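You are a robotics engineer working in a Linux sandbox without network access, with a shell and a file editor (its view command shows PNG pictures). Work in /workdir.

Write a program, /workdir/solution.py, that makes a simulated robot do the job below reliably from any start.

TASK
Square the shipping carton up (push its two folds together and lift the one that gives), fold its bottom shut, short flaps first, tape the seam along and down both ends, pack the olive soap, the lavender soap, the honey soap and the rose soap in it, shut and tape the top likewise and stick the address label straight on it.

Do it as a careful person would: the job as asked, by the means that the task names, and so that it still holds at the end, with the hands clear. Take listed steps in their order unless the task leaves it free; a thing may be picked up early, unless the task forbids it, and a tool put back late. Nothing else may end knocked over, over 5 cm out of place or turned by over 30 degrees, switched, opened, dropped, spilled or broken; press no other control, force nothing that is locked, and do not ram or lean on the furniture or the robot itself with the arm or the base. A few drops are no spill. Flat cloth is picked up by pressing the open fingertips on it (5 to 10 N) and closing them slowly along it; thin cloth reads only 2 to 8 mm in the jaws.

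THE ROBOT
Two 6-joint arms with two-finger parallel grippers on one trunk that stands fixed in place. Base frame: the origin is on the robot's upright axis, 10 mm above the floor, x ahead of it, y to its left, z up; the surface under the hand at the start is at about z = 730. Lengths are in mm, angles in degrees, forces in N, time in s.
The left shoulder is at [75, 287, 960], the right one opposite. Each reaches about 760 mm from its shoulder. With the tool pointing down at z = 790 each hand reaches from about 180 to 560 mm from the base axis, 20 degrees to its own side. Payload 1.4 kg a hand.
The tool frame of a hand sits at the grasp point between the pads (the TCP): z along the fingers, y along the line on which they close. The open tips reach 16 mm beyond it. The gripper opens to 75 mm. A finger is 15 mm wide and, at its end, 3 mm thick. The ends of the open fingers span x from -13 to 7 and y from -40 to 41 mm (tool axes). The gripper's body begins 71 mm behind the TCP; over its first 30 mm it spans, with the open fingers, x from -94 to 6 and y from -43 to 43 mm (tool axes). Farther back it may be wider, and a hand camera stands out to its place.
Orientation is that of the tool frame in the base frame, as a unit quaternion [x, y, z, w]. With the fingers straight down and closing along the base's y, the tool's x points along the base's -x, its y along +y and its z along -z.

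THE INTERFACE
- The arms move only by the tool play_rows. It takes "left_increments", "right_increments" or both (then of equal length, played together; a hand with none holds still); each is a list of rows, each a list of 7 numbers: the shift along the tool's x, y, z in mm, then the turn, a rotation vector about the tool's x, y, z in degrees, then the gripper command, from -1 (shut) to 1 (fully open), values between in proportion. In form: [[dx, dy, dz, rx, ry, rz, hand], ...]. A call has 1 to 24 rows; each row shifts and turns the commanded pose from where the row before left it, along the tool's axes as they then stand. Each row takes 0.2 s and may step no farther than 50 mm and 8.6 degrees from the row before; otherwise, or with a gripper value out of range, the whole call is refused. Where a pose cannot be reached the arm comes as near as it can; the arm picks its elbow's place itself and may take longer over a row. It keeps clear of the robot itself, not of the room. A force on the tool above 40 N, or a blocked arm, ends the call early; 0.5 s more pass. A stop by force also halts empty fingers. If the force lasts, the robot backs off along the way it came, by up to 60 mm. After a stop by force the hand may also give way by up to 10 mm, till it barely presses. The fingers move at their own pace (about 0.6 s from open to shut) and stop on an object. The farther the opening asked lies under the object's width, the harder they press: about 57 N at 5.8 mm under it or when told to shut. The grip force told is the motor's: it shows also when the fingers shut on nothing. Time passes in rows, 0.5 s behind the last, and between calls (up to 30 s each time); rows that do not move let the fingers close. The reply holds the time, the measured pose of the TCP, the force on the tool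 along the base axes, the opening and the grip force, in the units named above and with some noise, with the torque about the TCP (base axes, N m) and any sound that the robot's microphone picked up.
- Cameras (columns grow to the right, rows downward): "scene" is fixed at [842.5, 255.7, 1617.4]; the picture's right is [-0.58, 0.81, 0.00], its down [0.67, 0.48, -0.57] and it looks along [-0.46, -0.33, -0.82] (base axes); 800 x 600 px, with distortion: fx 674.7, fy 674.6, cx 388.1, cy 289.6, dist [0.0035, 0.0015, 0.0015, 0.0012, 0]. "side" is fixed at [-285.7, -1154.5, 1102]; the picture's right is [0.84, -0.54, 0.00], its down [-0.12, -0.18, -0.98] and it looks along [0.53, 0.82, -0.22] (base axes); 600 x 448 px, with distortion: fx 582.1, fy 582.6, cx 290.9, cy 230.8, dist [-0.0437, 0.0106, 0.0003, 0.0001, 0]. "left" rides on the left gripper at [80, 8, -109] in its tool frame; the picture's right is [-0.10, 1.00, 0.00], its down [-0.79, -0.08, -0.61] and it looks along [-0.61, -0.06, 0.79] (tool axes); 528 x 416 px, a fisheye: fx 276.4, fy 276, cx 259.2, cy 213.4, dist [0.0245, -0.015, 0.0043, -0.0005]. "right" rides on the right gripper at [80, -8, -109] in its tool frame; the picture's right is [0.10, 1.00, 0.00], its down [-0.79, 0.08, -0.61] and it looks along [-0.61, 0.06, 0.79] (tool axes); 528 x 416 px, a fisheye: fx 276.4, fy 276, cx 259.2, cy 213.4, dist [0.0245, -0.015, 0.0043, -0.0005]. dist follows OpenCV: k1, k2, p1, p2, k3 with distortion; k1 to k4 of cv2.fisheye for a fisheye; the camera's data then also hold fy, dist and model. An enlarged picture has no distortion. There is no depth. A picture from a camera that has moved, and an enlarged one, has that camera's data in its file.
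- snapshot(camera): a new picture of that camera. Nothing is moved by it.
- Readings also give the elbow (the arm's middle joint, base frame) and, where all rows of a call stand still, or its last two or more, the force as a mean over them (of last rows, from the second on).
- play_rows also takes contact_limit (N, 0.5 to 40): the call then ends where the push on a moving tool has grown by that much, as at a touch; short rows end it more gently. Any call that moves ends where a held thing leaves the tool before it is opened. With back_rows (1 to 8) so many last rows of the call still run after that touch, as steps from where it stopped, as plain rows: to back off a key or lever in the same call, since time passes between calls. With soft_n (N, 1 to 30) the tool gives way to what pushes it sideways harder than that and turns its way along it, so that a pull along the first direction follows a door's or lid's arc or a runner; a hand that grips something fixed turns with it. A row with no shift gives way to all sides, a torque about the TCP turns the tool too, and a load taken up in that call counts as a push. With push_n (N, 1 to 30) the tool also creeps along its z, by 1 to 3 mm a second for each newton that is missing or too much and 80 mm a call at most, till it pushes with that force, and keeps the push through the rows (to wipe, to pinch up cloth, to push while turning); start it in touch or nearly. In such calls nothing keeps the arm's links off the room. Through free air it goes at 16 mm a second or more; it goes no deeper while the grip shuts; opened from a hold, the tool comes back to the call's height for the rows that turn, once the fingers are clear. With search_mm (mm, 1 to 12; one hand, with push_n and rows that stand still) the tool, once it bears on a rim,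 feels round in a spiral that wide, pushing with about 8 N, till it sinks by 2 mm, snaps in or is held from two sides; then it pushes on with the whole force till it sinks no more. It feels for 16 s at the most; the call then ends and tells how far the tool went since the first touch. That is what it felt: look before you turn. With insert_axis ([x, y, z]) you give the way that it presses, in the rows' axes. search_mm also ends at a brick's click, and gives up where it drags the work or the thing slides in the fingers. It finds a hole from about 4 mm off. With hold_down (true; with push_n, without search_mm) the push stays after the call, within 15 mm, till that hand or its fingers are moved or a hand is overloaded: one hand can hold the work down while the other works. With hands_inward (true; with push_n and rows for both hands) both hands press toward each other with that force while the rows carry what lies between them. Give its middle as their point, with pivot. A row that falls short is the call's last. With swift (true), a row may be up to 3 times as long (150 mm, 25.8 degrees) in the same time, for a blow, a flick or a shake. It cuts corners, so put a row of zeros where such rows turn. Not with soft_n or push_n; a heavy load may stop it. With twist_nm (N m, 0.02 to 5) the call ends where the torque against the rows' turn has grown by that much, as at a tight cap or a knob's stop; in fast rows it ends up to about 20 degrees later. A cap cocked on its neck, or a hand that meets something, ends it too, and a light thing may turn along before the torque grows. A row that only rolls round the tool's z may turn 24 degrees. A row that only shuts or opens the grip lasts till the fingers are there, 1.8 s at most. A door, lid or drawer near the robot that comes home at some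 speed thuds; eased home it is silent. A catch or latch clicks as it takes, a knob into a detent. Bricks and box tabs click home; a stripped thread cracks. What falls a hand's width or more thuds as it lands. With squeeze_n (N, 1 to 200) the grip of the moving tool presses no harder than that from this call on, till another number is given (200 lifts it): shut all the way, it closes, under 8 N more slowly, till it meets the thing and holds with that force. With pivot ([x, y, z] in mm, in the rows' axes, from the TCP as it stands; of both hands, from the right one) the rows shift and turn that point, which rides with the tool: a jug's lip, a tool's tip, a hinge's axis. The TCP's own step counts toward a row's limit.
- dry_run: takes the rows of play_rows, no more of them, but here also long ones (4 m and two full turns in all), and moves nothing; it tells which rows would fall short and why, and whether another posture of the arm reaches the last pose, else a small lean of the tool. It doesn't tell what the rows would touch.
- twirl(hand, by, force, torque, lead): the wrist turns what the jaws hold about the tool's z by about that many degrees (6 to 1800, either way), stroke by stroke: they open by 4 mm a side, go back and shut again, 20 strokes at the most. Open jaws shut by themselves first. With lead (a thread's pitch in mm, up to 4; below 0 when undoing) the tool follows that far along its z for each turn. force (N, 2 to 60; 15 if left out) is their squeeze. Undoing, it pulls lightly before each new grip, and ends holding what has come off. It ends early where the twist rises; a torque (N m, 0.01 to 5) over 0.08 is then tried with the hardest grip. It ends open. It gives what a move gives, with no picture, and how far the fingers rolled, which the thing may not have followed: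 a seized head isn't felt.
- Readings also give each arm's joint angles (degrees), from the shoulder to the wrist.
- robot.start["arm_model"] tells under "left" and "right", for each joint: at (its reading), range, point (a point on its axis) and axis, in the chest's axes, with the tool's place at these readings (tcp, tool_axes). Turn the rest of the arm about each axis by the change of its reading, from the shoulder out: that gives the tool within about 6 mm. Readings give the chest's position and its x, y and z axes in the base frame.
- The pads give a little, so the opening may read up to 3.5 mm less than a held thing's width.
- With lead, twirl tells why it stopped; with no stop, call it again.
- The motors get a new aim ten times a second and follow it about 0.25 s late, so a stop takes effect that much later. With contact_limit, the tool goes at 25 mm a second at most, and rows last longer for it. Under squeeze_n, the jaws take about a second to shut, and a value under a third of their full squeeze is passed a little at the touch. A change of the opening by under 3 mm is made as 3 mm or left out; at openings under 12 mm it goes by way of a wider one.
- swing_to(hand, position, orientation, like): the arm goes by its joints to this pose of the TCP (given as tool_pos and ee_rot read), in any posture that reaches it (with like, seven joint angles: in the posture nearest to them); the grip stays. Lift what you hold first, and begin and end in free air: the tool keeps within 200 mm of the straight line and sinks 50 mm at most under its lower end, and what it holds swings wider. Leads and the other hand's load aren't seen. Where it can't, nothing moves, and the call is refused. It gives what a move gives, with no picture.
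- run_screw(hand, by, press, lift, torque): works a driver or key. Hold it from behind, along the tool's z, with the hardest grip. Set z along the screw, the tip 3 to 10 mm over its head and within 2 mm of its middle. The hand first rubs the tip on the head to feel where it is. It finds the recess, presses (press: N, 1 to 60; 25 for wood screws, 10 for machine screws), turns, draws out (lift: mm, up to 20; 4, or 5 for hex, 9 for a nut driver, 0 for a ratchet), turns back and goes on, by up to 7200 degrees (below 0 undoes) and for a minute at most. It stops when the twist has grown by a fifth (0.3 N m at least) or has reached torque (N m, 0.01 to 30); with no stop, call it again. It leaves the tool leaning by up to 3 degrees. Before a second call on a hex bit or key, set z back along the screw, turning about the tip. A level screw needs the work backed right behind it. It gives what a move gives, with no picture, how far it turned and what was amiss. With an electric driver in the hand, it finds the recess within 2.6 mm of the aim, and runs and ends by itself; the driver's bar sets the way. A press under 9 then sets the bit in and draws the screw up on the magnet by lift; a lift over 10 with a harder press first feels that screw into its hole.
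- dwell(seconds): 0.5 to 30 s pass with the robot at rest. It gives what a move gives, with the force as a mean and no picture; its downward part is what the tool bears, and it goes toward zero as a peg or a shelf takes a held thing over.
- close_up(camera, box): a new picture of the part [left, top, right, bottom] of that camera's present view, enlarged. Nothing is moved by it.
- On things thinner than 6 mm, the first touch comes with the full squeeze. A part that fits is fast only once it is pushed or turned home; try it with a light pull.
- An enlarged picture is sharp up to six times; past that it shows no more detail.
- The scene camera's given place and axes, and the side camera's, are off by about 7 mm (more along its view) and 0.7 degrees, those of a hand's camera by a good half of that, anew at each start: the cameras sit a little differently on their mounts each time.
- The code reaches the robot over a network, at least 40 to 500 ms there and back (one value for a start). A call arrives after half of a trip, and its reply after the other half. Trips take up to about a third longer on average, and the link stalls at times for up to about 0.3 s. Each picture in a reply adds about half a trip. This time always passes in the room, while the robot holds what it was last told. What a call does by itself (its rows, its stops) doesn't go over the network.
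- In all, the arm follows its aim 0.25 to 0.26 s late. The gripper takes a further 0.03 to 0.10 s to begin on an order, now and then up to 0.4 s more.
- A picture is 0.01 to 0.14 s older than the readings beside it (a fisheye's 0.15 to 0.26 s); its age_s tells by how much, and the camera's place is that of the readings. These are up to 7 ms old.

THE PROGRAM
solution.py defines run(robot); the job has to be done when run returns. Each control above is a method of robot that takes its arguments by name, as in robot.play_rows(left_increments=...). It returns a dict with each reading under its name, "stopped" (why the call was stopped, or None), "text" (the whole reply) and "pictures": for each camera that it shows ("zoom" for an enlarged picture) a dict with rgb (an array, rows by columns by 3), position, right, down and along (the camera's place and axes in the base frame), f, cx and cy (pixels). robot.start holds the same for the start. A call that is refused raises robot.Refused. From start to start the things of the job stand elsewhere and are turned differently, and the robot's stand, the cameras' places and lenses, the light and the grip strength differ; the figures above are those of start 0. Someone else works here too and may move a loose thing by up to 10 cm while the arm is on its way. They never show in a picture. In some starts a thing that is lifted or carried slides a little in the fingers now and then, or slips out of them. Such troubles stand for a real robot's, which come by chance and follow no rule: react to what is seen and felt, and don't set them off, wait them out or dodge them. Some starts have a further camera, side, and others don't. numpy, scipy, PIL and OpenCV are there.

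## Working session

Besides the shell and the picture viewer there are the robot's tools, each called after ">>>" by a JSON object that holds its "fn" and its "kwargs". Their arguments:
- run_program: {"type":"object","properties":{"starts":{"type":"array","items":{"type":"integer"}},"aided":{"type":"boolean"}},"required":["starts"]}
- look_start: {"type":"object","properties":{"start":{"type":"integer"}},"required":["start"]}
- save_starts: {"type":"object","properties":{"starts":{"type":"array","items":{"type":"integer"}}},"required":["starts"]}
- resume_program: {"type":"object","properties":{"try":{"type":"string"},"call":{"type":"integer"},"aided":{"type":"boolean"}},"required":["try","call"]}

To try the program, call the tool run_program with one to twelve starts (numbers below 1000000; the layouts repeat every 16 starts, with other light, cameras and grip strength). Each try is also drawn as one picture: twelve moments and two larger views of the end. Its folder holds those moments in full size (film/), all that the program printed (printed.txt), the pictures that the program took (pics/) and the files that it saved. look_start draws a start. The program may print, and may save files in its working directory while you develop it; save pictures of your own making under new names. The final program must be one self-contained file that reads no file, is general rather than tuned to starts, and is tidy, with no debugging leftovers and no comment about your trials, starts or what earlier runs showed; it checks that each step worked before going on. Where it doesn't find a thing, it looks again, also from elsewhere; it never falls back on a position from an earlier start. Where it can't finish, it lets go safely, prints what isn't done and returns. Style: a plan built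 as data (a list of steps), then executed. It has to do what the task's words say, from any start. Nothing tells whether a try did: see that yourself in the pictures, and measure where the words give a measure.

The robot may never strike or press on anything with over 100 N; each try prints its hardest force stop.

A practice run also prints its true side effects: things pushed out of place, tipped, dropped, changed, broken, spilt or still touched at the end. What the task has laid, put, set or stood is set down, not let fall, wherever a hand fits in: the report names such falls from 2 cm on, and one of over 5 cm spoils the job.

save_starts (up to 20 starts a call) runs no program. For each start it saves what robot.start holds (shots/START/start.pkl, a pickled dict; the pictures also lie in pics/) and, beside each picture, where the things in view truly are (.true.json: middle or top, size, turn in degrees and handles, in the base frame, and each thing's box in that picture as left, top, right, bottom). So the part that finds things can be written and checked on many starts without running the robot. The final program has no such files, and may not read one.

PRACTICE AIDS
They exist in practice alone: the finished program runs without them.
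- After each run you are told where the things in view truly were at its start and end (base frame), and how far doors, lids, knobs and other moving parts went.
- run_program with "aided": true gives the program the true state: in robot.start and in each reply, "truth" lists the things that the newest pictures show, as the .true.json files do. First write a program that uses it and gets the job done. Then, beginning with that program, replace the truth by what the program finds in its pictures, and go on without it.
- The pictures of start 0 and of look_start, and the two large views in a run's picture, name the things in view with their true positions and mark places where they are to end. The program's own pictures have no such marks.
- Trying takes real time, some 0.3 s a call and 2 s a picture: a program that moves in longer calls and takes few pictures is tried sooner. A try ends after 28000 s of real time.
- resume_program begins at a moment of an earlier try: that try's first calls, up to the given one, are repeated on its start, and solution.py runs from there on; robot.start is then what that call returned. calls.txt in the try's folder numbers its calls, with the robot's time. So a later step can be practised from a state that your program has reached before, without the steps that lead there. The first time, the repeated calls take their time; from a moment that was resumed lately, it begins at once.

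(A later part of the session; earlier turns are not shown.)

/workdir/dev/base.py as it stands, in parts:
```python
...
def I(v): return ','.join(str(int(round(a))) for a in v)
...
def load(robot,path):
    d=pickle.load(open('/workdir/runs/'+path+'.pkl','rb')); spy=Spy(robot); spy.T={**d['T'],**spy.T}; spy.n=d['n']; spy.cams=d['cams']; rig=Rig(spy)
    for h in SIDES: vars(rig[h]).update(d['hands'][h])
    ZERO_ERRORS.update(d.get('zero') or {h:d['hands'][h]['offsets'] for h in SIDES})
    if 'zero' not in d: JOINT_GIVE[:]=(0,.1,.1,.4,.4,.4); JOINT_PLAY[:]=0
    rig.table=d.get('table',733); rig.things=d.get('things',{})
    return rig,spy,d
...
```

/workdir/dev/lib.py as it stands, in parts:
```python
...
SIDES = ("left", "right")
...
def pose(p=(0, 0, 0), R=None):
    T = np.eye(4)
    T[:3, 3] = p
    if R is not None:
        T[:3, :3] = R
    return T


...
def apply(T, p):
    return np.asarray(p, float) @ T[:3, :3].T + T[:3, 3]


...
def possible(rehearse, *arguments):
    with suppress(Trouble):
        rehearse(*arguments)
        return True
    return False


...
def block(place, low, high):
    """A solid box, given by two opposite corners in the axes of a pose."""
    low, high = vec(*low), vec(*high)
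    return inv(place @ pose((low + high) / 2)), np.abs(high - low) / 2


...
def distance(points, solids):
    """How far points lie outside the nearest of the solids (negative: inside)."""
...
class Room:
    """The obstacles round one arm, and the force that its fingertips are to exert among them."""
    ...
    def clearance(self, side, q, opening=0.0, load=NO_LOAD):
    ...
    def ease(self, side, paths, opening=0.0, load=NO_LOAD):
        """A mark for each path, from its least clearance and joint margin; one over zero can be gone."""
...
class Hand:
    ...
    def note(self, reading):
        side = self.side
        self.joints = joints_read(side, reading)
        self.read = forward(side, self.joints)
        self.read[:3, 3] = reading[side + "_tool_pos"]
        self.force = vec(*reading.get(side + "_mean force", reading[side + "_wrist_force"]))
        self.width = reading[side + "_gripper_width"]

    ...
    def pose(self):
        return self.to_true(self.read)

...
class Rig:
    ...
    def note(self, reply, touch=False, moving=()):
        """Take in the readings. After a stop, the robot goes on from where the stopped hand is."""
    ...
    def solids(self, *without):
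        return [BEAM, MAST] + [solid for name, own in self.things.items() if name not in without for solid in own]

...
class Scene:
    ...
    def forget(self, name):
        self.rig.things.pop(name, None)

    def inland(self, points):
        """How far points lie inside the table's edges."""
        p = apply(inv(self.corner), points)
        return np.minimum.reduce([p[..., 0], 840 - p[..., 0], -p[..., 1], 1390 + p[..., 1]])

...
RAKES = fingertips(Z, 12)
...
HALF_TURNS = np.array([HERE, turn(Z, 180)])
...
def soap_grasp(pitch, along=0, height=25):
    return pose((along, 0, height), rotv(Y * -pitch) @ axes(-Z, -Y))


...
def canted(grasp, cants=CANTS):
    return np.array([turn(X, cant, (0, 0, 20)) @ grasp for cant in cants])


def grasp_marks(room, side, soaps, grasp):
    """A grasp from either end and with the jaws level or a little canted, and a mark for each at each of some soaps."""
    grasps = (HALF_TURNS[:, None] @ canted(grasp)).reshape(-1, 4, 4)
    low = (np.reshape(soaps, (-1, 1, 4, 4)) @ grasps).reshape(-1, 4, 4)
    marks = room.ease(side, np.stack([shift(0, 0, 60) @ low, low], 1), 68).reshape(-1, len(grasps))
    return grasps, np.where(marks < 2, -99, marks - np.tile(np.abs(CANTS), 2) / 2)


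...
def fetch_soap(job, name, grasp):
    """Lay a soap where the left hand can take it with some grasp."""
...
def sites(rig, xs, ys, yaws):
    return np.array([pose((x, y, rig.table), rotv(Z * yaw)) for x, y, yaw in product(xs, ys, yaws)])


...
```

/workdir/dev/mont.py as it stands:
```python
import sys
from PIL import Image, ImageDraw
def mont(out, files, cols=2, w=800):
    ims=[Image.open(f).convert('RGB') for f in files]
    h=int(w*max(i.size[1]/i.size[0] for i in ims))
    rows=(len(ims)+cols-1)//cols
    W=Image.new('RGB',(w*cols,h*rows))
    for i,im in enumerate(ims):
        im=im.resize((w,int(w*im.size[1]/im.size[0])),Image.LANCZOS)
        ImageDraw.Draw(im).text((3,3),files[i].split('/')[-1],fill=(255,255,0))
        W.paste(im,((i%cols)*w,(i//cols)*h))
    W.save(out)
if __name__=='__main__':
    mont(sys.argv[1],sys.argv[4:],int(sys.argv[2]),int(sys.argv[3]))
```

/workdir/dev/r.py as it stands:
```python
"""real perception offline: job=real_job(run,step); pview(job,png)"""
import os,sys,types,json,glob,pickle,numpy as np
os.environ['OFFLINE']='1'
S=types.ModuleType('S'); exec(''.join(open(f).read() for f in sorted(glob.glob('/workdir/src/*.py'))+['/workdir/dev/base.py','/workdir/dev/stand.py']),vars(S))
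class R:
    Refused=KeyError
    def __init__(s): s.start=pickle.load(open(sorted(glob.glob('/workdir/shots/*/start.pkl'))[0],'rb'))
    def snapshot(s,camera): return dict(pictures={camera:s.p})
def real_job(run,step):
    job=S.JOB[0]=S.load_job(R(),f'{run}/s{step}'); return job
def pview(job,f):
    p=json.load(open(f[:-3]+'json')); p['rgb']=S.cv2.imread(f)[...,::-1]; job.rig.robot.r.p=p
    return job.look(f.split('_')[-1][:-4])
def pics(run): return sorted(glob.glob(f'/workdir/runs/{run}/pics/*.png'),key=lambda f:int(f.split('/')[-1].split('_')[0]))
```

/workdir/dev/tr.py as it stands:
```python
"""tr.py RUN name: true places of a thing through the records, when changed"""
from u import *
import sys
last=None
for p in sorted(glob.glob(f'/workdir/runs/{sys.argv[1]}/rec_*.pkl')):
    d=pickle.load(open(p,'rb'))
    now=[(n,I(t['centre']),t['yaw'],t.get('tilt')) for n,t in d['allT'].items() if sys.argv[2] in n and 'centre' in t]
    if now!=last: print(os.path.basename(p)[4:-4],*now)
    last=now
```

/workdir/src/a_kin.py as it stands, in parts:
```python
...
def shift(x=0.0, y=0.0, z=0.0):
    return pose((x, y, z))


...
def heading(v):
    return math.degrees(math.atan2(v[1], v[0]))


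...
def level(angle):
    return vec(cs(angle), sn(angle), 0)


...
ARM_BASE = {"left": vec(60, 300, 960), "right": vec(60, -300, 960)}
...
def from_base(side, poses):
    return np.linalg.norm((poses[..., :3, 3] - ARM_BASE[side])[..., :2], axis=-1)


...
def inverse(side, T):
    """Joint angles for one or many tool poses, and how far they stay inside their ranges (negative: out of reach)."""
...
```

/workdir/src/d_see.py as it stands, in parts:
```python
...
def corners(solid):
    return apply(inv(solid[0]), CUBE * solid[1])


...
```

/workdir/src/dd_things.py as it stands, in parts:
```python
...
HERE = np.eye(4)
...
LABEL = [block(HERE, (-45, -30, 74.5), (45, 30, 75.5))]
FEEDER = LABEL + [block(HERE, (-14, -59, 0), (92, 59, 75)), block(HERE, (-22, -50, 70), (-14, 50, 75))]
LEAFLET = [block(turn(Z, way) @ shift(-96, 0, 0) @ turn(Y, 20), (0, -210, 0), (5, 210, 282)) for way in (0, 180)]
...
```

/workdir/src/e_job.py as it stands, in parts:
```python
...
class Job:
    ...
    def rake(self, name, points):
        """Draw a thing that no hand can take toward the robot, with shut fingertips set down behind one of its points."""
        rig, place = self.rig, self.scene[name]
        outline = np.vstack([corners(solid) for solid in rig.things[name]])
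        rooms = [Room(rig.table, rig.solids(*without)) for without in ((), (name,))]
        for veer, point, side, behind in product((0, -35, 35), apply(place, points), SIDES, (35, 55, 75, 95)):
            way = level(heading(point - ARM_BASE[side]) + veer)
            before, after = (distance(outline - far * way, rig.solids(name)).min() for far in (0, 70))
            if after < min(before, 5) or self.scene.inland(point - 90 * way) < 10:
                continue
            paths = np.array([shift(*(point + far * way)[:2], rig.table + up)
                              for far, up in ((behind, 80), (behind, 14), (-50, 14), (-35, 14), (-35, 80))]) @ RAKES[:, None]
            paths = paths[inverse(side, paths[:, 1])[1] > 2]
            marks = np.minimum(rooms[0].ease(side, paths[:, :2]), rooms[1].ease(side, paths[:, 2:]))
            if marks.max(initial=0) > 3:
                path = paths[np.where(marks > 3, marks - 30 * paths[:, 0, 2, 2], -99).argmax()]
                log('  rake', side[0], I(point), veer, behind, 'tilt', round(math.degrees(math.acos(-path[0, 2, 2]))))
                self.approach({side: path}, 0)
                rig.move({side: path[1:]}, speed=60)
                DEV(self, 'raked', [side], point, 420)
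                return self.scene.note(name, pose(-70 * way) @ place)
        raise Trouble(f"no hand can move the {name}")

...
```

```bash
cd /workdir; R=runs/104_start197; sed -n '1,/^#3/p' $R/log.txt | cut -c1-160; sed -n '/^#19/,$p' $R/log.txt | cut -c1-160 | head -24; cd dev; python3 tr.py 104_start197 rose; cd ..; python3 dev/mont.py dev/m.png 2 760 $R/film/00_0s.png $(ls $R/film/* | tail -1)
```

```text
#0 [0] 0s find the things
#1 [59] 82s choose where to work
  site shut 430,-220 -55 d 8
  site turn 410,-215 -86 d 1
  site pack 440,-40 -130 d 5
  site square 425,-260 -88 d 6
  site stand 441,-409 -80 d 4
#2 [60] 106s move the soaps out of the way
  [63] olive l d -1,-1,0 q 95/1
  shift olive r -> 500,170 -45
  [67] olive r d 4,3,0 q 97/1
  [80] olive r d 0,0,-1 q 98/0
  shift olive l -> 440,230 -30
  [84] olive l d -1,1,0 q 95/3
  [96] lavender r d -1,2,0 q 97/1
  shift lavender l -> 540,210 -30
  [100] lavender l d 2,-3,0 q 94/3
TROUBLE [102] the lavender soap is not in the fingers @make_room>shift_soap>carry_soap
  [110] carton r 402,-280,-92 d 1,0,0 a 2 true [2.0] q 94/2
  [114] lavender l d 88,-27,0 q 67/0
  shift lavender l -> 540,210 -30
  [118] lavender l d -1,-1,0 q 95/2
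  [130] honey r d 2,-1,0 q 98/0
  shift honey l -> 600,110 -30
  [135] honey l d -4,0,0 q 92/3
  [139] heard: thud / stopped in row 7 (left hand): the held thing left the tool
TROUBLE [139] stopped in row 7 (left hand): the held thing left the tool; the commanded pose is now the measured one @make_room>shift_soap>carry_soap>leave_soap
  [148] carton r 403,-279,-92 d -1,1,0 a 2 true [2.0] q 94/2
  [152] honey l d 2,41,-10 q 96/1
  [155] honey l d 0,0,0 q 95/1
  shift honey l -> 600,110 -30
  [159] honey l d -3,1,0 q 89/1
  [171] rose r d 2,0,0 q 97/0
  shift rose l -> 640,190 -45
  [175] rose l d -6,0,0 q 89/0
#3 [185] 290s look at the flat carton
#19 [705] 1182s pack soap 4 of 4
  [708] rose l d 2,6,0 q 97/0
  berth 14,-16,12 17
  shift rose l -> 420,210 -30
  [711] rose l d 1,-1,0 q 94/2
TROUBLE [713] the rose soap is not in the fingers @pack>fetch_soap>shift_soap>carry_soap
  [721] carton r 441,-39,-130 d -1,2,-1 a 2,0,2,0 true 0,-0,-1,0 sh 90/87 q 74/2
  [725] rose l d 12,30,-3 q 96/0
  berth 14,-16,12 17
TROUBLE [725] no hand can move the rose @pack>fetch_soap
  [733] carton r 440,-38,-130 d 0,-1,0 a 2,0,2,0 true 0,-0,-1,0 sh 90/87 q 76/2
  [736] rose l d -1,0,0 q 98/0
  berth 14,-16,12 17
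TROUBLE [736] no hand can move the rose @pack>fetch_soap
  [744] carton r 439,-38,-130 d 0,-1,0 a 2,0,0,0 true 0,-0,-1,0 sh 90/87 q 76/2
  [747] rose l d 0,0,0 q 98/0
  berth 14,-16,12 17
TROUBLE [747] no hand can move the rose @pack>fetch_soap
  [755] carton r 439,-37,-129 d -1,0,0 a 2,0,2,0 true 0,-0,-1,0 sh 90/87 q 75/2
  [758] rose l d 0,0,1 q 98/0
  berth 14,-16,12 17
TROUBLE [758] no hand can move the rose @pack>fetch_soap
  [766] carton r 440,-36,-129 d 0,0,0 a 0,0,2,0 true 0,-0,-1,0 sh 90/87 q 76/2
  [769] rose l d 0,1,0 q 98/0
0058_survey ('rose soap', '430,-64,752', -99.0, 0)
0188_carton ('rose soap', '642,201,752', -30.0, 0)
0721_carton ('rose soap', '667,222,752', -32.0, 0)
```

View /workdir/dev/m.png

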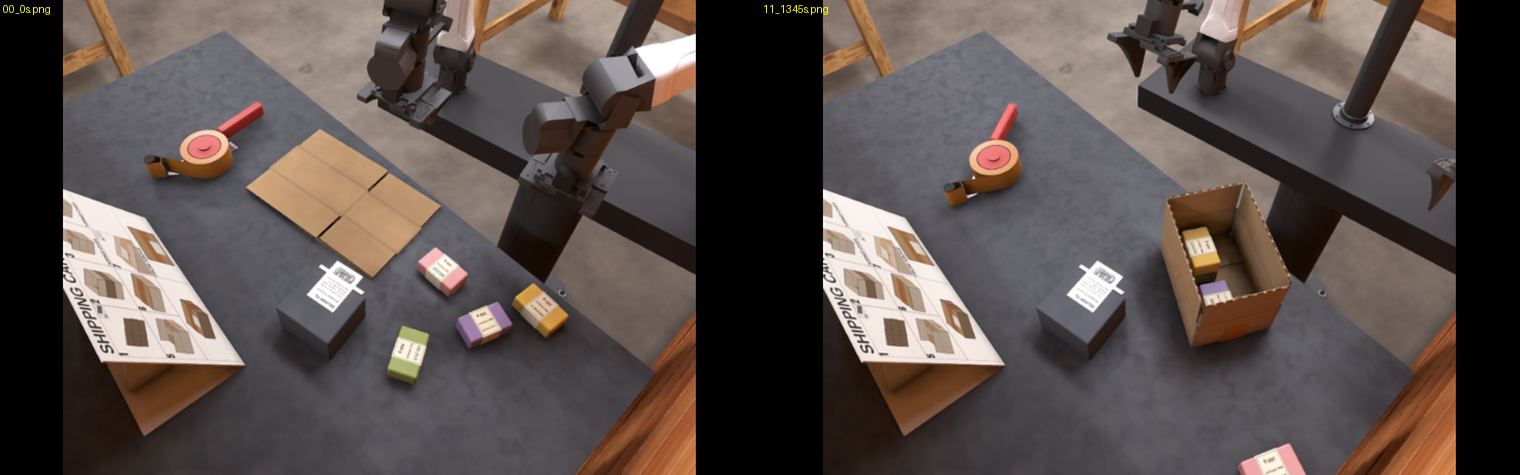

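```bash
cd /workdir/dev; cat > q3.py <<'E'
from r import *
job=real_job('104_start197',19); rig=job.rig; np.set_printoptions(suppress=True,precision=0,linewidth=160)
d=pickle.load(open('/workdir/runs/104_start197/rec_0736_rose.pkl','rb')); job.scene.note('rose',d['place'])
P=job.scene['rose']; print(P[:3,3],S.heading(P[:3,0]),'from base',S.from_base('left',P),'inland',job.scene.inland(P[:3,3]))
room=S.Room(rig.table,rig.solids('rose'))
for pitch in (-30,-45,-55,-65,-75):
  for along in (0,-15,-25):
    g=(S.HALF_TURNS[:,None]@S.canted(S.soap_grasp(pitch,along))).reshape(-1,4,4); low=P@g
    q,m=S.inverse('left',np.stack([S.shift(0,0,60)@low,low],1))
    print(pitch,along,m.min(1)[:5],room.clearance('left',q,68).min(1)[:5])
for pitch in (15,30,45):
    g=(S.HALF_TURNS[:,None]@S.canted(S.soap_grasp(pitch,0))).reshape(-1,4,4); low=P@g
    q,m=S.inverse('left',np.stack([S.shift(0,0,60)@low,low],1))
    print(pitch,m.min(1),room.clearance('left',q,68).min(1))
way=S.level(S.heading(P[:3,3]-S.ARM_BASE['left']))
print('rake tilts',sorted(set(np.round(np.degrees(np.arccos(-S.RAKES[:,2,2]))))))
for far in (0,35,55,75,95):
    T=S.shift(*(P[:3,3]+far*way)[:2],rig.table+14)@S.RAKES; m=S.inverse('left',T)[1]; print(far,m.max(),(m>2).sum())
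E
python3 q3.py; sed -n '/^def inverse/,/^def /p' ../src/a_kin.py
```

```text
[669. 213. 735.] -33.124999999999986 from base 615.5649624789606 inland 63.83496922594088
-30 0 [-85. -91. -79. -96. -75.] [-14. -21.  -6. -25.   2.]
-30 -15 [-78. -84. -72. -90. -68.] [-19. -26. -11. -30.  -2.]
-30 -25 [-73. -79. -67. -85. -63.] [-22. -29. -14. -33.  -5.]
-45 0 [-110. -115. -106. -119. -102.] [ -9. -16.  -0. -21.   8.]
-45 -15 [-103. -108.  -98. -112.  -95.] [-13. -20.  -4. -26.   5.]
-45 -25 [ -98. -103.  -94. -108.  -90.] [-16. -23.  -7. -29.   2.]
-55 0 [-125. -129. -121. -132. -118.] [ -5. -13.   4. -19.   7.]
-55 -15 [-118. -122. -114. -125. -111.] [ -9. -17.   0. -23.   3.]
-55 -25 [-113. -117. -109. -121. -107.] [-12. -20.  -2. -26.   1.]
-65 0 [-139. -142. -136. -145. -134.] [-13. -10. -12. -17.  -8.]
-65 -15 [-132. -135. -129. -138. -127.] [-15. -14. -14. -20. -10.]
-65 -25 [-127. -130. -124. -133. -122.] [-17. -16. -16. -23. -12.]
-75 0 [-151. -153. -149. -155. -147.] [-44. -40. -43. -33. -37.]
-75 -15 [-144. -146. -142. -149. -140.] [-47. -43. -46. -36. -40.]
-75 -25 [-139. -142. -137. -144. -136.] [-49. -46. -48. -38. -43.]
15 [ -30.  -30.  -30.  -29.  -30.  -94.  -89. -100.  -85. -105.] [-34. -45. -30. -54. -25.   4.   8.  -5.  12. -13.]
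30 [ -31.  -32.  -29.  -33.  -27. -118. -114. -122. -111. -127.] [-44. -54. -34. -62. -33.   5.   8.   3.   7.  -3.]
45 [ -34.  -38.  -30.  -41.  -27. -139. -136. -142. -134. -145.] [-53. -60. -46. -66. -60.   5.   6.   4.   2.   3.]
rake tilts [np.float64(12.0), np.float64(20.0), np.float64(28.0), np.float64(36.0), np.float64(44.0), np.float64(52.0)]
0 47.72334782896954 179
35 37.37707234153538 83
55 27.426766080226685 48
75 17.52234051331746 17
95 7.559218889963631 4
def inverse(side, T):
    """Joint angles for one or many tool poses, and how far they stay inside their ranges (negative: out of reach)."""
    R = T[..., :3, :3]
    w = T[..., :3, 3] - R @ LINKS[5] - ARM_BASE[side]
    q1 = np.degrees(np.arctan2(w[..., 1], w[..., 0]))
    R = hinge(Z, -q1) @ R
    q5 = np.degrees(np.arcsin(np.clip(R[..., 1, 2], -1, 1)))
    pitch = (np.arctan2(R[..., 0, 2], R[..., 2, 2]) + 0.5) % (2 * np.pi) - 0.5
    r = np.hypot(w[..., 0], w[..., 1]) - 20 - 74 * np.sin(pitch)
    h = w[..., 2] - 74 * np.cos(pitch)
    d, a, b = np.hypot(r, h), 264.0, math.hypot(245, 60)
    bend = np.arccos(np.clip((d * d - a * a - b * b) / (2 * a * b), -1, 1))
    q2 = np.degrees(np.arctan2(r, h) - np.arctan2(b * np.sin(bend), a + b * np.cos(bend)))
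    q3 = np.degrees(bend + math.atan2(60, 245))
    pitch = np.degrees(pitch)
    R = hinge(X, q5) @ hinge(Y, -pitch) @ R
    q = np.stack([q1, q2, q3, pitch - q2 - q3, q5, np.degrees(np.arctan2(R[..., 1, 0], R[..., 0, 0]))], axis=-1)
    read = q - ZERO_ERRORS[side]
    return q, np.minimum(np.minimum(read - JOINT_LOW, JOINT_HIGH - read).min(-1), (a + b - d - 8) / 2)


LINK_MASS = vec(0.15, 1.47, 0.98, 0.47, 0.40, 0.75)
LINK_MIDDLE = np.array([[10, 0, 0], [0, 0, 132], [-54, 0, 122], [0, 0, 55], [-35, 0, 3], [0, 0, 75]], float)
JOINT_GIVE = vec(0, 0.03, 0.04, 0.28, 0.42, 0)
JOINT_PLAY = vec(0, 0, 0, 0.07, 0.07, 0)


def sag(side, q):
```

```bash
cd /workdir/dev; cat > q3.py <<'E'
from r import *
job=real_job('104_start197',19); rig=job.rig; np.set_printoptions(suppress=True,precision=0,linewidth=160)
d=pickle.load(open('/workdir/runs/104_start197/rec_0736_rose.pkl','rb')); job.scene.note('rose',d['place'])
P=job.scene['rose']; print(job.scene.corner[:3,3],S.heading(job.scene.corner[:3,0]), list(rig.things))
room=S.Room(rig.table,rig.solids('rose'))
for pitch in (-15,-30,-45,-55):
  for along in (0,-20):
    g=(S.HALF_TURNS[:,None]@S.canted(S.soap_grasp(pitch,along),(0,-8,8,-15,15,-25,25))).reshape(-1,4,4); low=P@g
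    q,m=S.inverse('left',np.stack([S.shift(0,0,60)@low,low],1))
    print(pitch,along,m.min(1)[7:],room.clearance('left',q,68).min(1)[7:])
outline = np.vstack([S.corners(solid) for solid in rig.things['rose']])
rooms = [S.Room(rig.table, rig.solids(*without)) for without in ((), ('rose',))]
point=S.apply(P,(0,0,16))
for veer in (0,-35,35):
  way=S.level(S.heading(P[:3,3]-S.ARM_BASE['left'])+veer)
  print(veer,[S.distance(outline - far * way, rig.solids('rose')).min() for far in (0, 70)])
  for behind in (55,65,75,95):
    paths = np.array([S.shift(*(point + far * way)[:2], rig.table + up) for far, up in ((behind, 80), (behind, 14), (-50, 14), (-35, 14), (-35, 80))]) @ S.RAKES[:, None]
    paths = paths[S.inverse('left', paths[:, 1])[1] > 2]
    print('  ',behind,len(paths),rooms[0].ease('left', paths[:, :2]).max(initial=-99),rooms[1].ease('left', paths[:, :2]).max(initial=-99), rooms[1].ease('left', paths[:, 2:]).max(initial=-99))
E
python3 q3.py; grep -n "def table_corner" -A22 ../src/d_see.py
```

```text
[363. 332. 735.] -10.0 ['walls', 'leaflet', 'carton', 'label', 'rose', 'gun']
-15 0 [-39. -32. -47. -26. -54. -18. -64.] [-13.  -1. -24.  10. -34.  22. -46.]
-15 -20 [-48. -41. -56. -35. -62. -28. -72.] [ -8.   3. -20.  13. -29.  27. -41.]
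-30 0 [-10.  -3. -18.   3. -25.  11. -34.] [-23. -11. -35.  -0. -44.  14. -57.]
-30 -20 [-19. -12. -26.  -6. -33.   2. -42.] [-18.  -6. -30.   4. -39.  18. -51.]
-45 0 [17. 24. 10. 29.  5. 36. -4.] [-34. -22. -45. -12. -54.  -4. -74.]
-45 -20 [  8.  15.   2.  20.  -4.  27. -12.] [-29. -18. -40.  -8. -49.   4. -62.]
-55 0 [33. 39. 28. 44. 23. 49. 16.] [-40. -30. -50. -21. -59. -15. -76.]
-55 -20 [25. 30. 19. 35. 15. 40.  8.] [-35. -25. -45. -16. -54.  -7. -67.]
0 [np.float64(22.18374759348444), np.float64(24.492629809592074)]
   55 48 -1.4744474421776284 14.075856226162003 21.25265008485954
   65 35 -0.018897942090859488 13.639936135405351 17.366109689244922
   75 17 -2.0435322048581215 13.122191805251484 17.366109689244922
   95 4 -6.213191110995377 -6.213191110995377 -1.1149598274408419
-35 [np.float64(22.18374759348444), np.float64(-16.053430706575057)]
   55 59 0.4656855900208848 21.094025749016655 -9.469454941895366
   65 49 5.817237106288166 21.077714537899517 -9.469454941895366
   75 38 6.36461226448429 21.18826377290578 -14.442600662044457
   95 16 6.902424364048215 20.919377809797997 -14.442600662044457
35 [np.float64(22.18374759348444), np.float64(64.20357706823813)]
   55 59 -0.5217453765076812 -0.5217453765076812 22.093822408237546
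   65 50 -0.11598644385398416 -0.11598644385398416 22.093822408237546
   75 40 -12.3722989542473 -12.3722989542473 18.554077980686777
   95 17 -47.951888990434 -47.951888990434 18.554077980686777
244:def table_corner(views, table, things):
245-    """The table's near left corner: x runs inland from its front edge, y outward over its left edge."""
246-    layers = [evidence(view, table_look, things) for view in views]
247-    cell, best = 5.0, (-np.inf, None)
248-    xs, ys = np.arange(-100, 900, cell), np.arange(-700, 1000, cell)
249-    seen = from_above(views, layers, grid(xs, ys, table))
250-    for yaw in np.arange(-40, 40, 0.5):
251-        points = grid(xs, ys, table) @ rotv(Z * yaw).T
252-        at = ((points[..., :2] - (xs[0], ys[0])) / cell).astype(np.float32)
253-        turned = cv2.remap(seen, at[..., 1], at[..., 0], cv2.INTER_LINEAR)
254-        band = np.r_[-np.ones(8), 0, np.ones(8)]
255-        front = cv2.filter2D(turned, -1, band[:, None]).cumsum(1)
256-        left = cv2.filter2D(turned, -1, -band[None])[::-1].cumsum(0)[::-1]
257-        if (front + left).max() > best[0]:
258-            best = ((front + left).max(), pose(points.reshape(-1, 3)[(front + left).argmax()], rotv(Z * yaw)))
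259-    return best[1]
```

```bash
cd /workdir; grep -n "rake(" src/*.py; cat > dev/q4.py <<'E'
from r import *
import sys,time,copy
class Go(Exception): pass
def stop(*a,**k): raise Go
S.log=lambda *a:None
rng=np.random.default_rng(0); tot={}
for run in sys.argv[1:]:
    job=real_job(run,16); rig=job.rig; job.approach=stop; S.shift_soap=lambda *a:None
    res=[]; t=time.time()
    for k,name in enumerate(S.SOAPS):
        P=job.scene[name]; n=0
        while n<6:
            Q=S.pose(S.level(rng.uniform(0,360))*rng.uniform(30,100))@P; o=S.apply(Q,S.SOAP_OUTLINE)
            if S.distance(o,rig.solids(name)).min()<3 or job.scene.inland(o).min()<3: continue
            n+=1; job.scene.note(name,Q); room=S.Room(rig.table,rig.solids(name))
            try:
                r='take'
                if S.grasp_marks(room,'left',Q,S.PACK_GRASP)[1].max()<3: r='shift'; S.fetch_soap(job,name,S.PACK_GRASP)
            except Go: r='rake'
            except S.Trouble: r=f'FAIL({name[:2]} {S.I(Q[:2,3])} in{job.scene.inland(o).min():.0f} '+min((S.distance(o,s).min().round(),m) for m,s in rig.things.items() if m!=name).__repr__().replace('np.float64','')+')'
            res.append(r); tot[r[:4]]=tot.get(r[:4],0)+1
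        job.scene.forget(name)
    print(run,{r:res.count(r) for r in set(res)},round(time.time()-t),flush=True)
print(tot)
E
cd dev; (python3 q4.py 104_start197 104_start199 104_start192 104_start193 104_start195 104_start196 > /tmp/a.txt & python3 q4.py 104_start198 104_start200 104_start201 104_start202 104_start204 101_start190 > /tmp/b.txt; wait); cat /tmp/a.txt /tmp/b.txt
```

```text
src/e_job.py:126:    def rake(self, name, points):
src/g_gun.py:180:        return job.rake("gun", [GUN_MIDDLE, (10, 0, 29), (-45, 0, 29), ROLLER])
src/i_soap.py:137:        job.rake(name, [(0, 0, 16)])
104_start197 {"FAIL(ro 699,228 in4 ((4.0), 'walls'))": 1, 'shift': 18, 'rake': 4, 'take': 1} 14
104_start199 {'shift': 8, 'rake': 1, 'take': 15} 19
104_start192 {'shift': 7, 'take': 17} 15
104_start193 {'shift': 10, 'take': 11, 'rake': 1, "FAIL(ro 677,118 in188 ((78.0), 'label'))": 1, "FAIL(ro 623,41 in269 ((24.0), 'label'))": 1} 14
104_start195 {'shift': 8, 'rake': 2, 'take': 14} 14
104_start196 {'shift': 3, 'take': 21} 8
{'shif': 54, 'take': 79, 'rake': 8, 'FAIL': 3}
104_start198 {'rake': 1, 'shift': 5, 'take': 18} 5
104_start200 {'shift': 2, 'take': 22} 4
104_start201 {'shift': 3, 'take': 21} 8
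104_start202 {'shift': 11, 'take': 13} 18
104_start204 {'shift': 11, 'take': 13} 4
101_start190 {"FAIL(ol 544,259 in64 ((6.0), 'lavender'))": 1, 'shift': 15, 'take': 6, "FAIL(ol 546,269 in60 ((6.0), 'rose'))": 1, "FAIL(ol 551,280 in58 ((4.0), 'rose'))": 1} 17
{'take': 93, 'shif': 47, 'rake': 1, 'FAIL': 3}
```

```bash
cd /workdir; python3 - <<'E'
import sys; sys.path.insert(0,'dev'); from ed import *
sub('src/e_job.py','''        rooms = [Room(rig.table, rig.solids(*without)) for without in ((), (name,))]
        for veer, point, side, behind in product((0, -35, 35), apply(place, points), SIDES, (35, 55, 75, 95)):''',
'''        itself, others = Room(rig.table, rig.things[name]), Room(rig.table, rig.solids(name))
        for brush, veer, point, side, behind in product((0, 4), (0, -20, 20, -40, 40, -65, 65), apply(place, points), SIDES,
                                                        range(35, 96, 10)):''')
sub('src/e_job.py','''np.minimum(rooms[0].ease(side, paths[:, :2]), rooms[1].ease(side, paths[:, 2:]))''','''np.minimum(itself.ease(side, paths[:, :2]) + brush, others.ease(side, paths))''')
sub('src/i_soap.py','job.rake(name, [(0, 0, 16)])','job.rake(name, [(x, 0, 16) for x in (0, -20, 20)])')
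sub('src/dd_things.py','''FEEDER = LABEL + [block(HERE, (-14, -59, 0), (92, 59, 75)), block(HERE, (-22, -50, 70), (-14, 50, 75))]''',
'''ROUND_LABEL = block(HERE, (-50, -36, 58), (-14, 36, 88))  # a touch would take it off
FEEDER = LABEL + [ROUND_LABEL, block(HERE, (-14, -59, 0), (92, 59, 75)), block(HERE, (-22, -50, 70), (-14, 50, 75))]''')
E
grep -n '"label"\|FEEDER' src/*.py | cut -c1-150; cd dev; (python3 q4.py 104_start197 104_start199 104_start192 104_start193 > /tmp/a.txt & python3 - > /tmp/b.txt <<'E'
from r import *
import time
job=real_job('104_start197',19); rig=job.rig
d=pickle.load(open('/workdir/runs/104_start197/rec_0736_rose.pkl','rb')); job.scene.note('rose',d['place'])
S.log=print; job.approach=lambda *a: 1/0
t=time.time()
try: S.fetch_soap(job,'rose',S.PACK_GRASP)
except ZeroDivisionError: print('ok',time.time()-t)
E
wait); cat /tmp/a.txt /tmp/b.txt; cat ../src/g_tape.py
```

```text
src/b_rig.py:264:        view.arms = {own.side: (own.joints, own.width, NO_LOAD if own.holds == "label" else own.load)
src/dd_things.py:23:FEEDER = LABEL + [ROUND_LABEL, block(HERE, (-14, -59, 0), (92, 59, 75)), block(HERE, (-22, -50, 70), (-14, 50, 75))]
src/dd_things.py:44:    "label": Kind(FEEDER, [(paper_look, LABEL)], (75,), range(-90, 90, 10)),
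src/j_label.py:58:    peels, lays = peel_ways(job.scene["label"]), lay_ways(top)
src/j_label.py:59:    room = Room(rig.table, rig.solids("label", "carton") + carton_solids(box, job.rim, job.flaps))
src/j_label.py:72:    job.see("label")
src/j_label.py:76:    feeder = [block(job.scene["label"], (-300, -60, 0), (0, 60, 75))]
src/j_label.py:91:    seat = inv(peel[1]) @ job.scene["label"] @ shift(0, 0, 75)
src/j_label.py:109:    view = job.watch([OTHER[side]], apply(job.scene["label"], corners(LABEL[0])), 68, 330)
src/j_label.py:110:    if settle([view], [([evidence(view, paper_look)], LABEL)], job.scene["label"])[1] > 0.6:
src/j_label.py:117:    rig[side].take("label", inv(label_grasp(0, 1, 0)), 0, (0, 0, 0), LABEL_BALLS)
src/j_label.py:126:    log('  label', side, I(apply(inv(job.scene["label"]) @ peel[1], (0, 0, 100)) - apply(inv(job.scene["label"]), peel[1][:3, 3])),
src/k_site.py:108:    dislike += wanting(-poses[:, 1, 3] + job.scene["label"][1, 3], -80, 100)
104_start197 {'take': 1, 'rake': 4, "FAIL(ro 699,228 in4 ((4.0), 'walls'))": 1, 'shift': 18} 19
104_start199 {'take': 15, 'rake': 1, 'shift': 8} 19
104_start192 {'take': 17, 'shift': 7} 14
104_start193 {'take': 11, 'rake': 3, 'shift': 10} 14
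{'shif': 43, 'take': 44, 'rake': 8, 'FAIL': 1}
  rake l 669,213,751 0 85 tilt 52
ok 0.8250713348388672


# ---------------------------------------------------------------- taping

OVER, BESIDE = 12, 126  # where the roller's middle is as it touches the carton's top or its end
DOWN_END = (12, 20, 28)  # how far below the top the tape is looked for
STROKE = ((BESIDE + 25, -55, -15), (BESIDE, -12, -15), (104, OVER, 5), (10, OVER, 15), (-40, OVER, 35), (-90, OVER, 52),
          (-BESIDE, 0, 55), (-BESIDE, -55, 55), (-BESIDE - 40, -55, 15))  # the roller's x and z, the gun's pitch
BRACES = np.array([touching(vec(x, 58, 5), rotv(Z * way) @ rotv(Y * -tilt) @ down(roll))
                   for x, tilt, way, roll in product((-85, -70, -55, -40), (45, 55, 65), range(-45, -19, 5), (0, 15, 30, 45))])


def gun_at(top, stops):
    """The gun with its roller over the seam, set to be drawn toward -x; at pitch 0 its handle is upright."""
    return np.expand_dims(top, -3) @ np.array([touching(vec(x, 0, z), rotv(Y * -pitch) @ axes(-Y, X), ROLLER)
                                               for x, z, pitch in stops])


def stroke_marks(rig, tops, without=()):
    """How easily cartons with these tops are taped."""
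    guns, room = gun_at(tops, STROKE), Room(rig.table, rig.solids("carton", "gun", *without))
    clear = (distance(carried(guns, GUN_BALLS[:, :3]), room.solids) - GUN_BALLS[:, 3]).min((1, 2))
    return np.minimum(room.ease("right", guns @ GUN_GRASP, 22), clear)


def brace_way(rig, top, margin, without=()):
    """The left hand's way onto the carton's corner, beside the gun as it goes down the end."""
    ending = gun_at(top, STROKE[3:-1])
    taping = sweep("right", [*ending, *gun_at(top, [(-BESIDE - 9, -10, 55), STROKE[-1]])] @ GUN_GRASP, 22, margin=margin)
    guns = [solid for gun in ending for solid in moved(GUN, gun)]
    room = Room(rig.table, rig.solids("carton", *without) + guns, taping, -20 * Z)
    return room.choose("left", [shift(0, 0, 40) @ top, top] @ BRACES[:, None], "the carton's corner",
                       dislike=7 * BRACES[:, 2, 2] - BRACES[:, 0, 3] / 10)


def rehearse_tape(rig, box, rim, without=()):
    top = box @ shift(0, 0, rim + 4)
    check(stroke_marks(rig, top[None], without)[0] > (1 if without else -6), "there is no room to draw the tape gun along")
    brace_way(rig, top, 12 if without else 6, without)


def tape(job):
    """Lay tape up one end, along the seam and down the other end, and cut it; the left hand keeps the carton shut."""
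    rig, left, right = job.rig, job.rig["left"], job.rig["right"]
    if job.taped == job.rim:
        with suppress(Trouble):
            return check_tape(job)
    shove_box(job, job.sites["work"], lambda: rehearse_tape(rig, job.box, job.rim))
    take_gun(job)
    top = job.box @ shift(0, 0, job.rim + 4)
    along = top[:3, 0]

    def draw(stops, force=(0, 0, 0), speed=50):
        rig.move({"right": gun_at(top, stops) @ inv(right.held)}, speed=speed,
                 push={"right": (vec(*force), apply(right.held, ROLLER))})
        log_roller(job, top, stops)

    brace = brace_way(rig, top, 6)
    hold = [top @ touching(vec(-80, 0, up), rotv(Y * -40) @ axes(-Z, Y)) for up in (60, 30, 0)]
    left.opening = 64
    rig.travel("left", hold[0])
    rig.move({"left": hold[1:2 + (job.taped == job.rim)]}, speed=50)
    force = 0
    for most in (14, 22, 22):
        force = min(most, force + 29 - left.force[2])
        rig.move({"left": hold[2]}, speed=40, push={"left": (-force * Z, TIP)})
    log('   hold', round(force), I(left.force))
    job.note_box(flaps=(90, 90, 90, 90))
    rig.travel("right", gun_at(top, STROKE)[0] @ inv(right.held))
    see_held_gun(job)
    draw([(BESIDE, -55, -15)])
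    draw([(BESIDE, -55, -15), (BESIDE, -12, -15)], -4 * along, 40)
    draw([(BESIDE - 3, -10, -15), (BESIDE - 5, 4, -10), (110, 10, 0)])
    draw([(104, OVER, 5), (10, OVER, 15)], -6 * Z)
    job.taped = job.rim
    rig.ease_off("left")
    rig.move({"left": pose(-40 * along) @ hold[0]})
    left.opening = 0
    rig.travel("left", brace[0])
    rig.move({"left": brace[1]}, speed=50)
    rig.move({"left": brace[1]}, push={"left": (-20 * Z, TIP)})
    log('   brace', I(apply(inv(top) @ brace[1], TIP)), I(apply(inv(top) @ left.pose, TIP)), I(left.force @ top[:3, :3]))
    draw([(-40, OVER, 35), (-90, OVER, 52), (-102, OVER, 53)], -6 * Z)
    draw([(-112, OVER, 54), (-BESIDE - 6, 6, 55), (-BESIDE - 9, -16, 55)])
    draw([(-BESIDE, -16, 55), (-BESIDE, -55, 55)], 4 * along, 40)
    log('   brace', I(apply(inv(top) @ left.pose, TIP)), I(left.force @ top[:3, :3]))
    draw([(-BESIDE, -55, 30)], 2 * along)
    draw([(-BESIDE - 40, -55, 15)])
    rig.ease_off("left")
    rig.move({"left": brace[0]})
    job.free("left")
    draw([(-BESIDE - 40, 40, 15)], speed=120)
    put_gun_down(job)
    check_tape(job)


def taped_share(views, face, along):
    """The share of a line on one of the carton's faces that some view shows more orange than the card on both sides."""
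    points, more = apply(face, grid(along, (-50, -8, 8, 50), 0)), np.full(len(along), -np.inf)
    for view in views:
        orange = view.sample(points, cv2.blur(view.tints[0] + view.tints[1], (3, 3)))
        clear = view.sample(points, view.clear).min(1) > 0.9
        more = np.maximum(more, np.where(clear, orange[:, 1:3].min(1) - orange[:, ::3].mean(1), -np.inf))
    if len(views) and more.min() < 0.2: log('  orange', I(100 * more[np.isfinite(more)]))
    return np.sum(more > 0.1) / max(np.isfinite(more).sum(), 1)


def shows_tape(job, views, sides, face, along, **sight):
    """Whether tape lies along a line. Glare takes its colour away, so it is also looked at from elsewhere."""
    while len(views) < 4 and taped_share(views, face, along) < 0.85:
        views.append(job.watch(sides, apply(face, [(along[0], -50, 0), (along[-1], 50, 0)]), earlier=views, **sight))
        record(job, 'tape', views[-1:], end=face)
    return taped_share(views, face, along) > 0.6


def end_face(way):
    """One of the carton's ends, from the middle of its shut top: x leads down it and z out of it."""
    return turn(Z, way) @ shift(114, 0, 0) @ turn(Y, 90)


def check_tape(job):
    job.flaps = [90] * 4
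    views = job.see_carton(["right"])
    top = job.box @ shift(0, 0, job.rim + 4)
    check(shows_tape(job, views, SIDES, top, range(-100, 101, 20)), "the tape does not cover the seam")
    for side, way in (("right", 0), ("left", 180)):
        end = top @ end_face(way)
        check(shows_tape(job, [], [side], end, DOWN_END, steep=35, far=260, toward=end[:3, 2]), "the tape does not go down an end")
```

```bash
cd /workdir; sed -n '/^def shove_box/,/^def /p' src/h_turn.py; grep -n "^#\|TROUBLE\|short of\|fell short\|brace\|other arm\|site shut" runs/104_start202/log.txt | sed -n '1,60p' | cut -c1-170; grep -c "other arm" runs/10[1-4]_*/log.txt runs/089_*/log.txt | grep -v ":0"
```

```text
def shove_box(job, site, rehearse):
    """Slide the carton to a site, unless a rehearsal goes through where it stands."""
    for _ in range(4):
        if possible(rehearse):
            return
        for share in SHARES:
            boxes, stops = shove_way(job.box, blend(job.box, site, share), job.rim)
            if possible(clasp_ways, job.rig, boxes, stops):
                clasp(job, boxes, stops)
                job.box = boxes[-1]
                break
        else:
            draw_box(job)
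        job.see_carton()
    rehearse()


def see_stance(job):
1:#0 [0] 0s find the things
2:#1 [59] 84s choose where to work
3:  site shut 480,-160 -52 d 2
8:#2 [60] 111s move the soaps out of the way
15:#3 [93] 162s look at the flat carton
17:#4 [98] 169s slide the flat carton within reach
22:#5 [112] 196s square the carton up
25:TROUBLE [125] the finger has slipped over the fold @square_up
40:#6 [179] 305s stand the carton bottom up
52:#7 [220] 385s bring the carton before the hands
55:#8 [235] 412s fold the first short bottom flap
59:#9 [248] 437s fold the second short bottom flap
63:#10 [260] 460s fold the long bottom flaps
68:#11 [289] 513s tape the bottom
79:   brace -85,58,5 -96,55,-13 0,-1,25
82:  [323] right SHORT: row 3 (row 3: other arm; short by 8.0 mm and 0.0 degrees)
83:  [324] right SHORT: row 1 (row 1: other arm; short by 8.0 mm and 0.0 degrees)
84:  [325] right SHORT: row 1 (row 1: other arm; short by 9.0 mm and 0.0 degrees)
85:  [326] right SHORT: row 1 (row 1: other arm; short by 8.0 mm and 0.0 degrees)
86:  [327] right SHORT: row 1 (row 1: other arm; short by 8.0 mm and 0.0 degrees)
87:  [328] right SHORT: row 1 (row 1: other arm; short by 8.0 mm and 0.0 degrees)
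88:  [329] right SHORT: row 1 (row 1: other arm; short by 8.0 mm and 0.0 degrees)
89:TROUBLE [329] an arm cannot follow its way @tape>draw
112:   brace -55,58,5 -70,56,-15 0,0,28
118:   brace -70,56,-15 0,0,28
125:#12 [450] 787s lay the tape gun aside
126:#13 [451] 788s roll the carton onto its side
133:#14 [483] 846s stand the carton on its bottom
138:#15 [503] 882s bring the carton near the soaps
141:#16 [519] 912s pack soap 1 of 4
150:#17 [568] 981s pack soap 2 of 4
155:#18 [589] 1018s pack soap 3 of 4
160:#19 [611] 1048s pack soap 4 of 4
167:#20 [646] 1103s bring the carton back before the hands
170:#21 [662] 1128s fold the first short top flap
174:#22 [674] 1147s fold the second short top flap
178:#23 [687] 1172s fold the long top flaps
183:#24 [715] 1225s tape the top
194:   brace -40,58,5 -58,57,-16 -1,-1,25
200:   brace -58,57,-16 0,0,24
207:#25 [778] 1334s lay the tape gun aside
208:#26 [779] 1335s stick the label on
218:#27 [816] 1393s smooth the label down
222:#28 [831] 1426s put the tape gun back
224:#29 [839] end
runs/101_start169/log.txt:1
runs/101_start170/log.txt:1
runs/103_start172/log.txt:1
runs/104_start202/log.txt:7
runs/089_start152/log.txt:1
```

```bash
cd /workdir/dev; cat > q5.py <<'E'
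from r import *
import re
for run in sorted(glob.glob('/workdir/runs/10[34]_*')):
    log=open(run+'/log.txt').read(); run=os.path.basename(run); out=[]
    for k in (11,24):
        if not os.path.exists(f'/workdir/runs/{run}/s{k}.pkl'): continue
        job=real_job(run,k); seg=log.split(f'#{k} ')[1].split(f'#{k+1} ')[0]
        def most(box): return max([m for m in range(0,30,2) if S.possible(S.brace_way,job.rig,box@S.shift(0,0,job.rim+4),m)],default=-1)
        out.append(f"{S.heading(job.box[:3,0]):.0f} m{most(job.box)} site{most(job.sites['work'])} short{seg.count('other arm')} x{re.findall(r'brace (-[0-9]+),58,5',seg)}")
    print(run,' | '.join(out))
E
python3 q5.py; grep -B3 -A2 "other arm" ../runs/103_start172/log.txt | cut -c1-140; sed -n 68,82p ../runs/104_start202/log.txt | cut -c1-140; sed -n '/def move/,/def travel/p' ../src/b_rig.py
```

```text
103_start172 
104_start192 -62 m22 site28 short0 x['-85'] | -52 m28 site28 short0 x['-40']
104_start193 -63 m28 site28 short0 x['-85'] | -55 m28 site28 short0 x['-40']
104_start194 -54 m26 site28 short0 x['-85']
104_start195 -59 m16 site28 short0 x['-85'] | -52 m28 site28 short0 x['-40']
104_start196 -59 m28 site28 short0 x['-55'] | -52 m28 site28 short0 x['-40']
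104_start197 -69 m-1 site28 short0 x['-40']
104_start198 -57 m28 site28 short0 x['-85'] | -51 m28 site28 short0 x['-40']
104_start199 -60 m12 site28 short0 x['-85'] | -54 m28 site28 short0 x['-40']
104_start200 -59 m4 site28 short0 x['-70'] | -53 m28 site28 short0 x['-40']
104_start201 -52 m28 site28 short0 x['-85'] | -52 m28 site28 short0 x['-40']
104_start202 -60 m6 site28 short7 x['-85', '-55'] | -52 m28 site28 short0 x['-40']
104_start204 -54 m16 site28 short0 x['-85'] | -52 m28 site28 short0 x['-40']
  [292] heard: rip, rip, rip
  [293] heard: rip
   roller 1,-4,-3 at -102,12,53
  [294] right SHORT: row 6 (row 6: other arm; short by 7.0 mm and 0.0 degrees)
   roller 0,0,6 at -135,-16,55
  [296] heard: rip, rip
#11 [289] 513s tape the bottom
  [293] gun r d 0,0,0 q 95/1
  [297] gun r d -1,-2,0 q 82/1
  [301] held 28,-34,13 q 59/0
   hold 22 0,-1,27
  [309] held 28,-38,11 q 58/0
  [311] heard: rip, rip
   roller -4,0,2 at 126,-12,-15
   roller 5,8,9 at 110,10,0
  [314] heard: rip, rip, rip
   roller 4,-5,-3 at 10,12,15
   brace -85,58,5 -96,55,-13 0,-1,25
  [321] heard: rip, rip, rip
   roller -1,2,-2 at -102,12,53
  [323] right SHORT: row 3 (row 3: other arm; short by 8.0 mm and 0.0 degrees)
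    def move(self, paths, speed=150.0, spin=40.0, push=None, **options):
        """Take each hand through its poses (mm and degrees a second), exerting the forces in push on the way.

        Tells whether it ended at a touch that was asked for; any other stop is a trouble."""
        hands, ahead = [self[side] for side in paths], []
        for hand in hands:
            path = np.reshape(paths[hand.side], (-1, 4, 4))
            hand.pressing_at = path[-1]
            forces, at = (push or {}).get(hand.side, (np.zeros(3), TIP))
            ahead.append([hand.to_read(lean(hand.side, T, [(F, at), hand.burden]))
                          for T, F in zip(path, np.broadcast_to(forces, (len(path), 3)))])
        ahead = [[own[min(k, len(own) - 1)] for own in ahead] for k in range(max(map(len, ahead)))]
        stuck = 0
        while ahead:
            aims = [[hand.aim for hand in hands]]
            for target in ahead:
                legs = list(zip(aims[-1], target))
                spans = np.array([apart(*leg) for leg in legs]) / (0.2 * min(speed, 240), 0.2 * min(spin, 42))
                n = max(1, math.ceil(spans.max() - 1e-6))
                aims += [[blend(*leg, (i + 1) / n) for leg in legs] for i in range(n)]
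            done, short = self.play(hands, aims[:25], options)
            if self.reply["stopped"]:
                return True
            ahead = aims[done + 1:]
            if short:
                ahead, stuck = ahead[2:] or ahead[-1:], stuck + 1
            if stuck > 6:
                for hand in hands:
                    hand.pressing_at = hand.pose
                raise Trouble("an arm cannot follow its way")
        return False

    def play(self, hands, aims, options):
        """One call. Tells how many rows were played, and whether the last of them fell short."""
        parts = list(zip(*aims))
        rows = {hand.side + "_increments": [hand.row(A, B) for A, B in zip(part, part[1:])] for hand, part in zip(hands, parts)}
        self.note(self.robot.play_rows(**rows, **options), "contact_limit" in options, [hand.side for hand in hands])
        short = {side: rest for side, *rest in re.findall(FELL_SHORT, self.reply["text"])}
        done = max((int(row) for row, *_ in short.values()), default=len(aims) - 1)
        for hand, part in zip(hands, parts):
            hand.aim = part[done]
            if self.reply["stopped"]:
                hand.aim, hand.pressing_at = self.nearest(part, hand.read), None
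            elif hand.side in short:
                missing = vec(*short[hand.side][1:]).sum() / (sum(apart(part[done - 1], part[done])) + 1e-6)
                hand.aim, hand.astray = blend(part[done], part[done - 1], min(missing, 1)), True
        return done, bool(short)

    @staticmethod
    def nearest(part, T):
        between = [blend(A, B, s) for A, B in zip(part, part[1:]) for s in np.linspace(0, 1, 12)]
        return min(between, key=lambda A: sum(apart(A, T)))

    def swing(self, goals, **options):
        """Go through the poses by the joints."""
        stages = {side: inverse(side, np.array([self[side].goal, *np.reshape(T, (-1, 4, 4))]))[0]
                  for side, T in goals.items()}
        paths = {side: [] for side in goals}
        for k in range(min(map(len, stages.values())) - 1):
            n, worst = 1, 1.0
            while worst >= 1:
                n = math.ceil(n * worst)
                legs = {side: forward(side, np.linspace(q[k], q[k + 1], n + 1)) for side, q in stages.items()}
                worst = max((vec(*apart(A, B)) / (45, 8)).max() for leg in legs.values() for A, B in zip(leg, leg[1:]))
            for side, leg in legs.items():
                paths[side] += list(leg[1:])
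        return self.move(paths, **{"speed": 240, "spin": 42, **options})

    def travel(self, side, T, *without):
```

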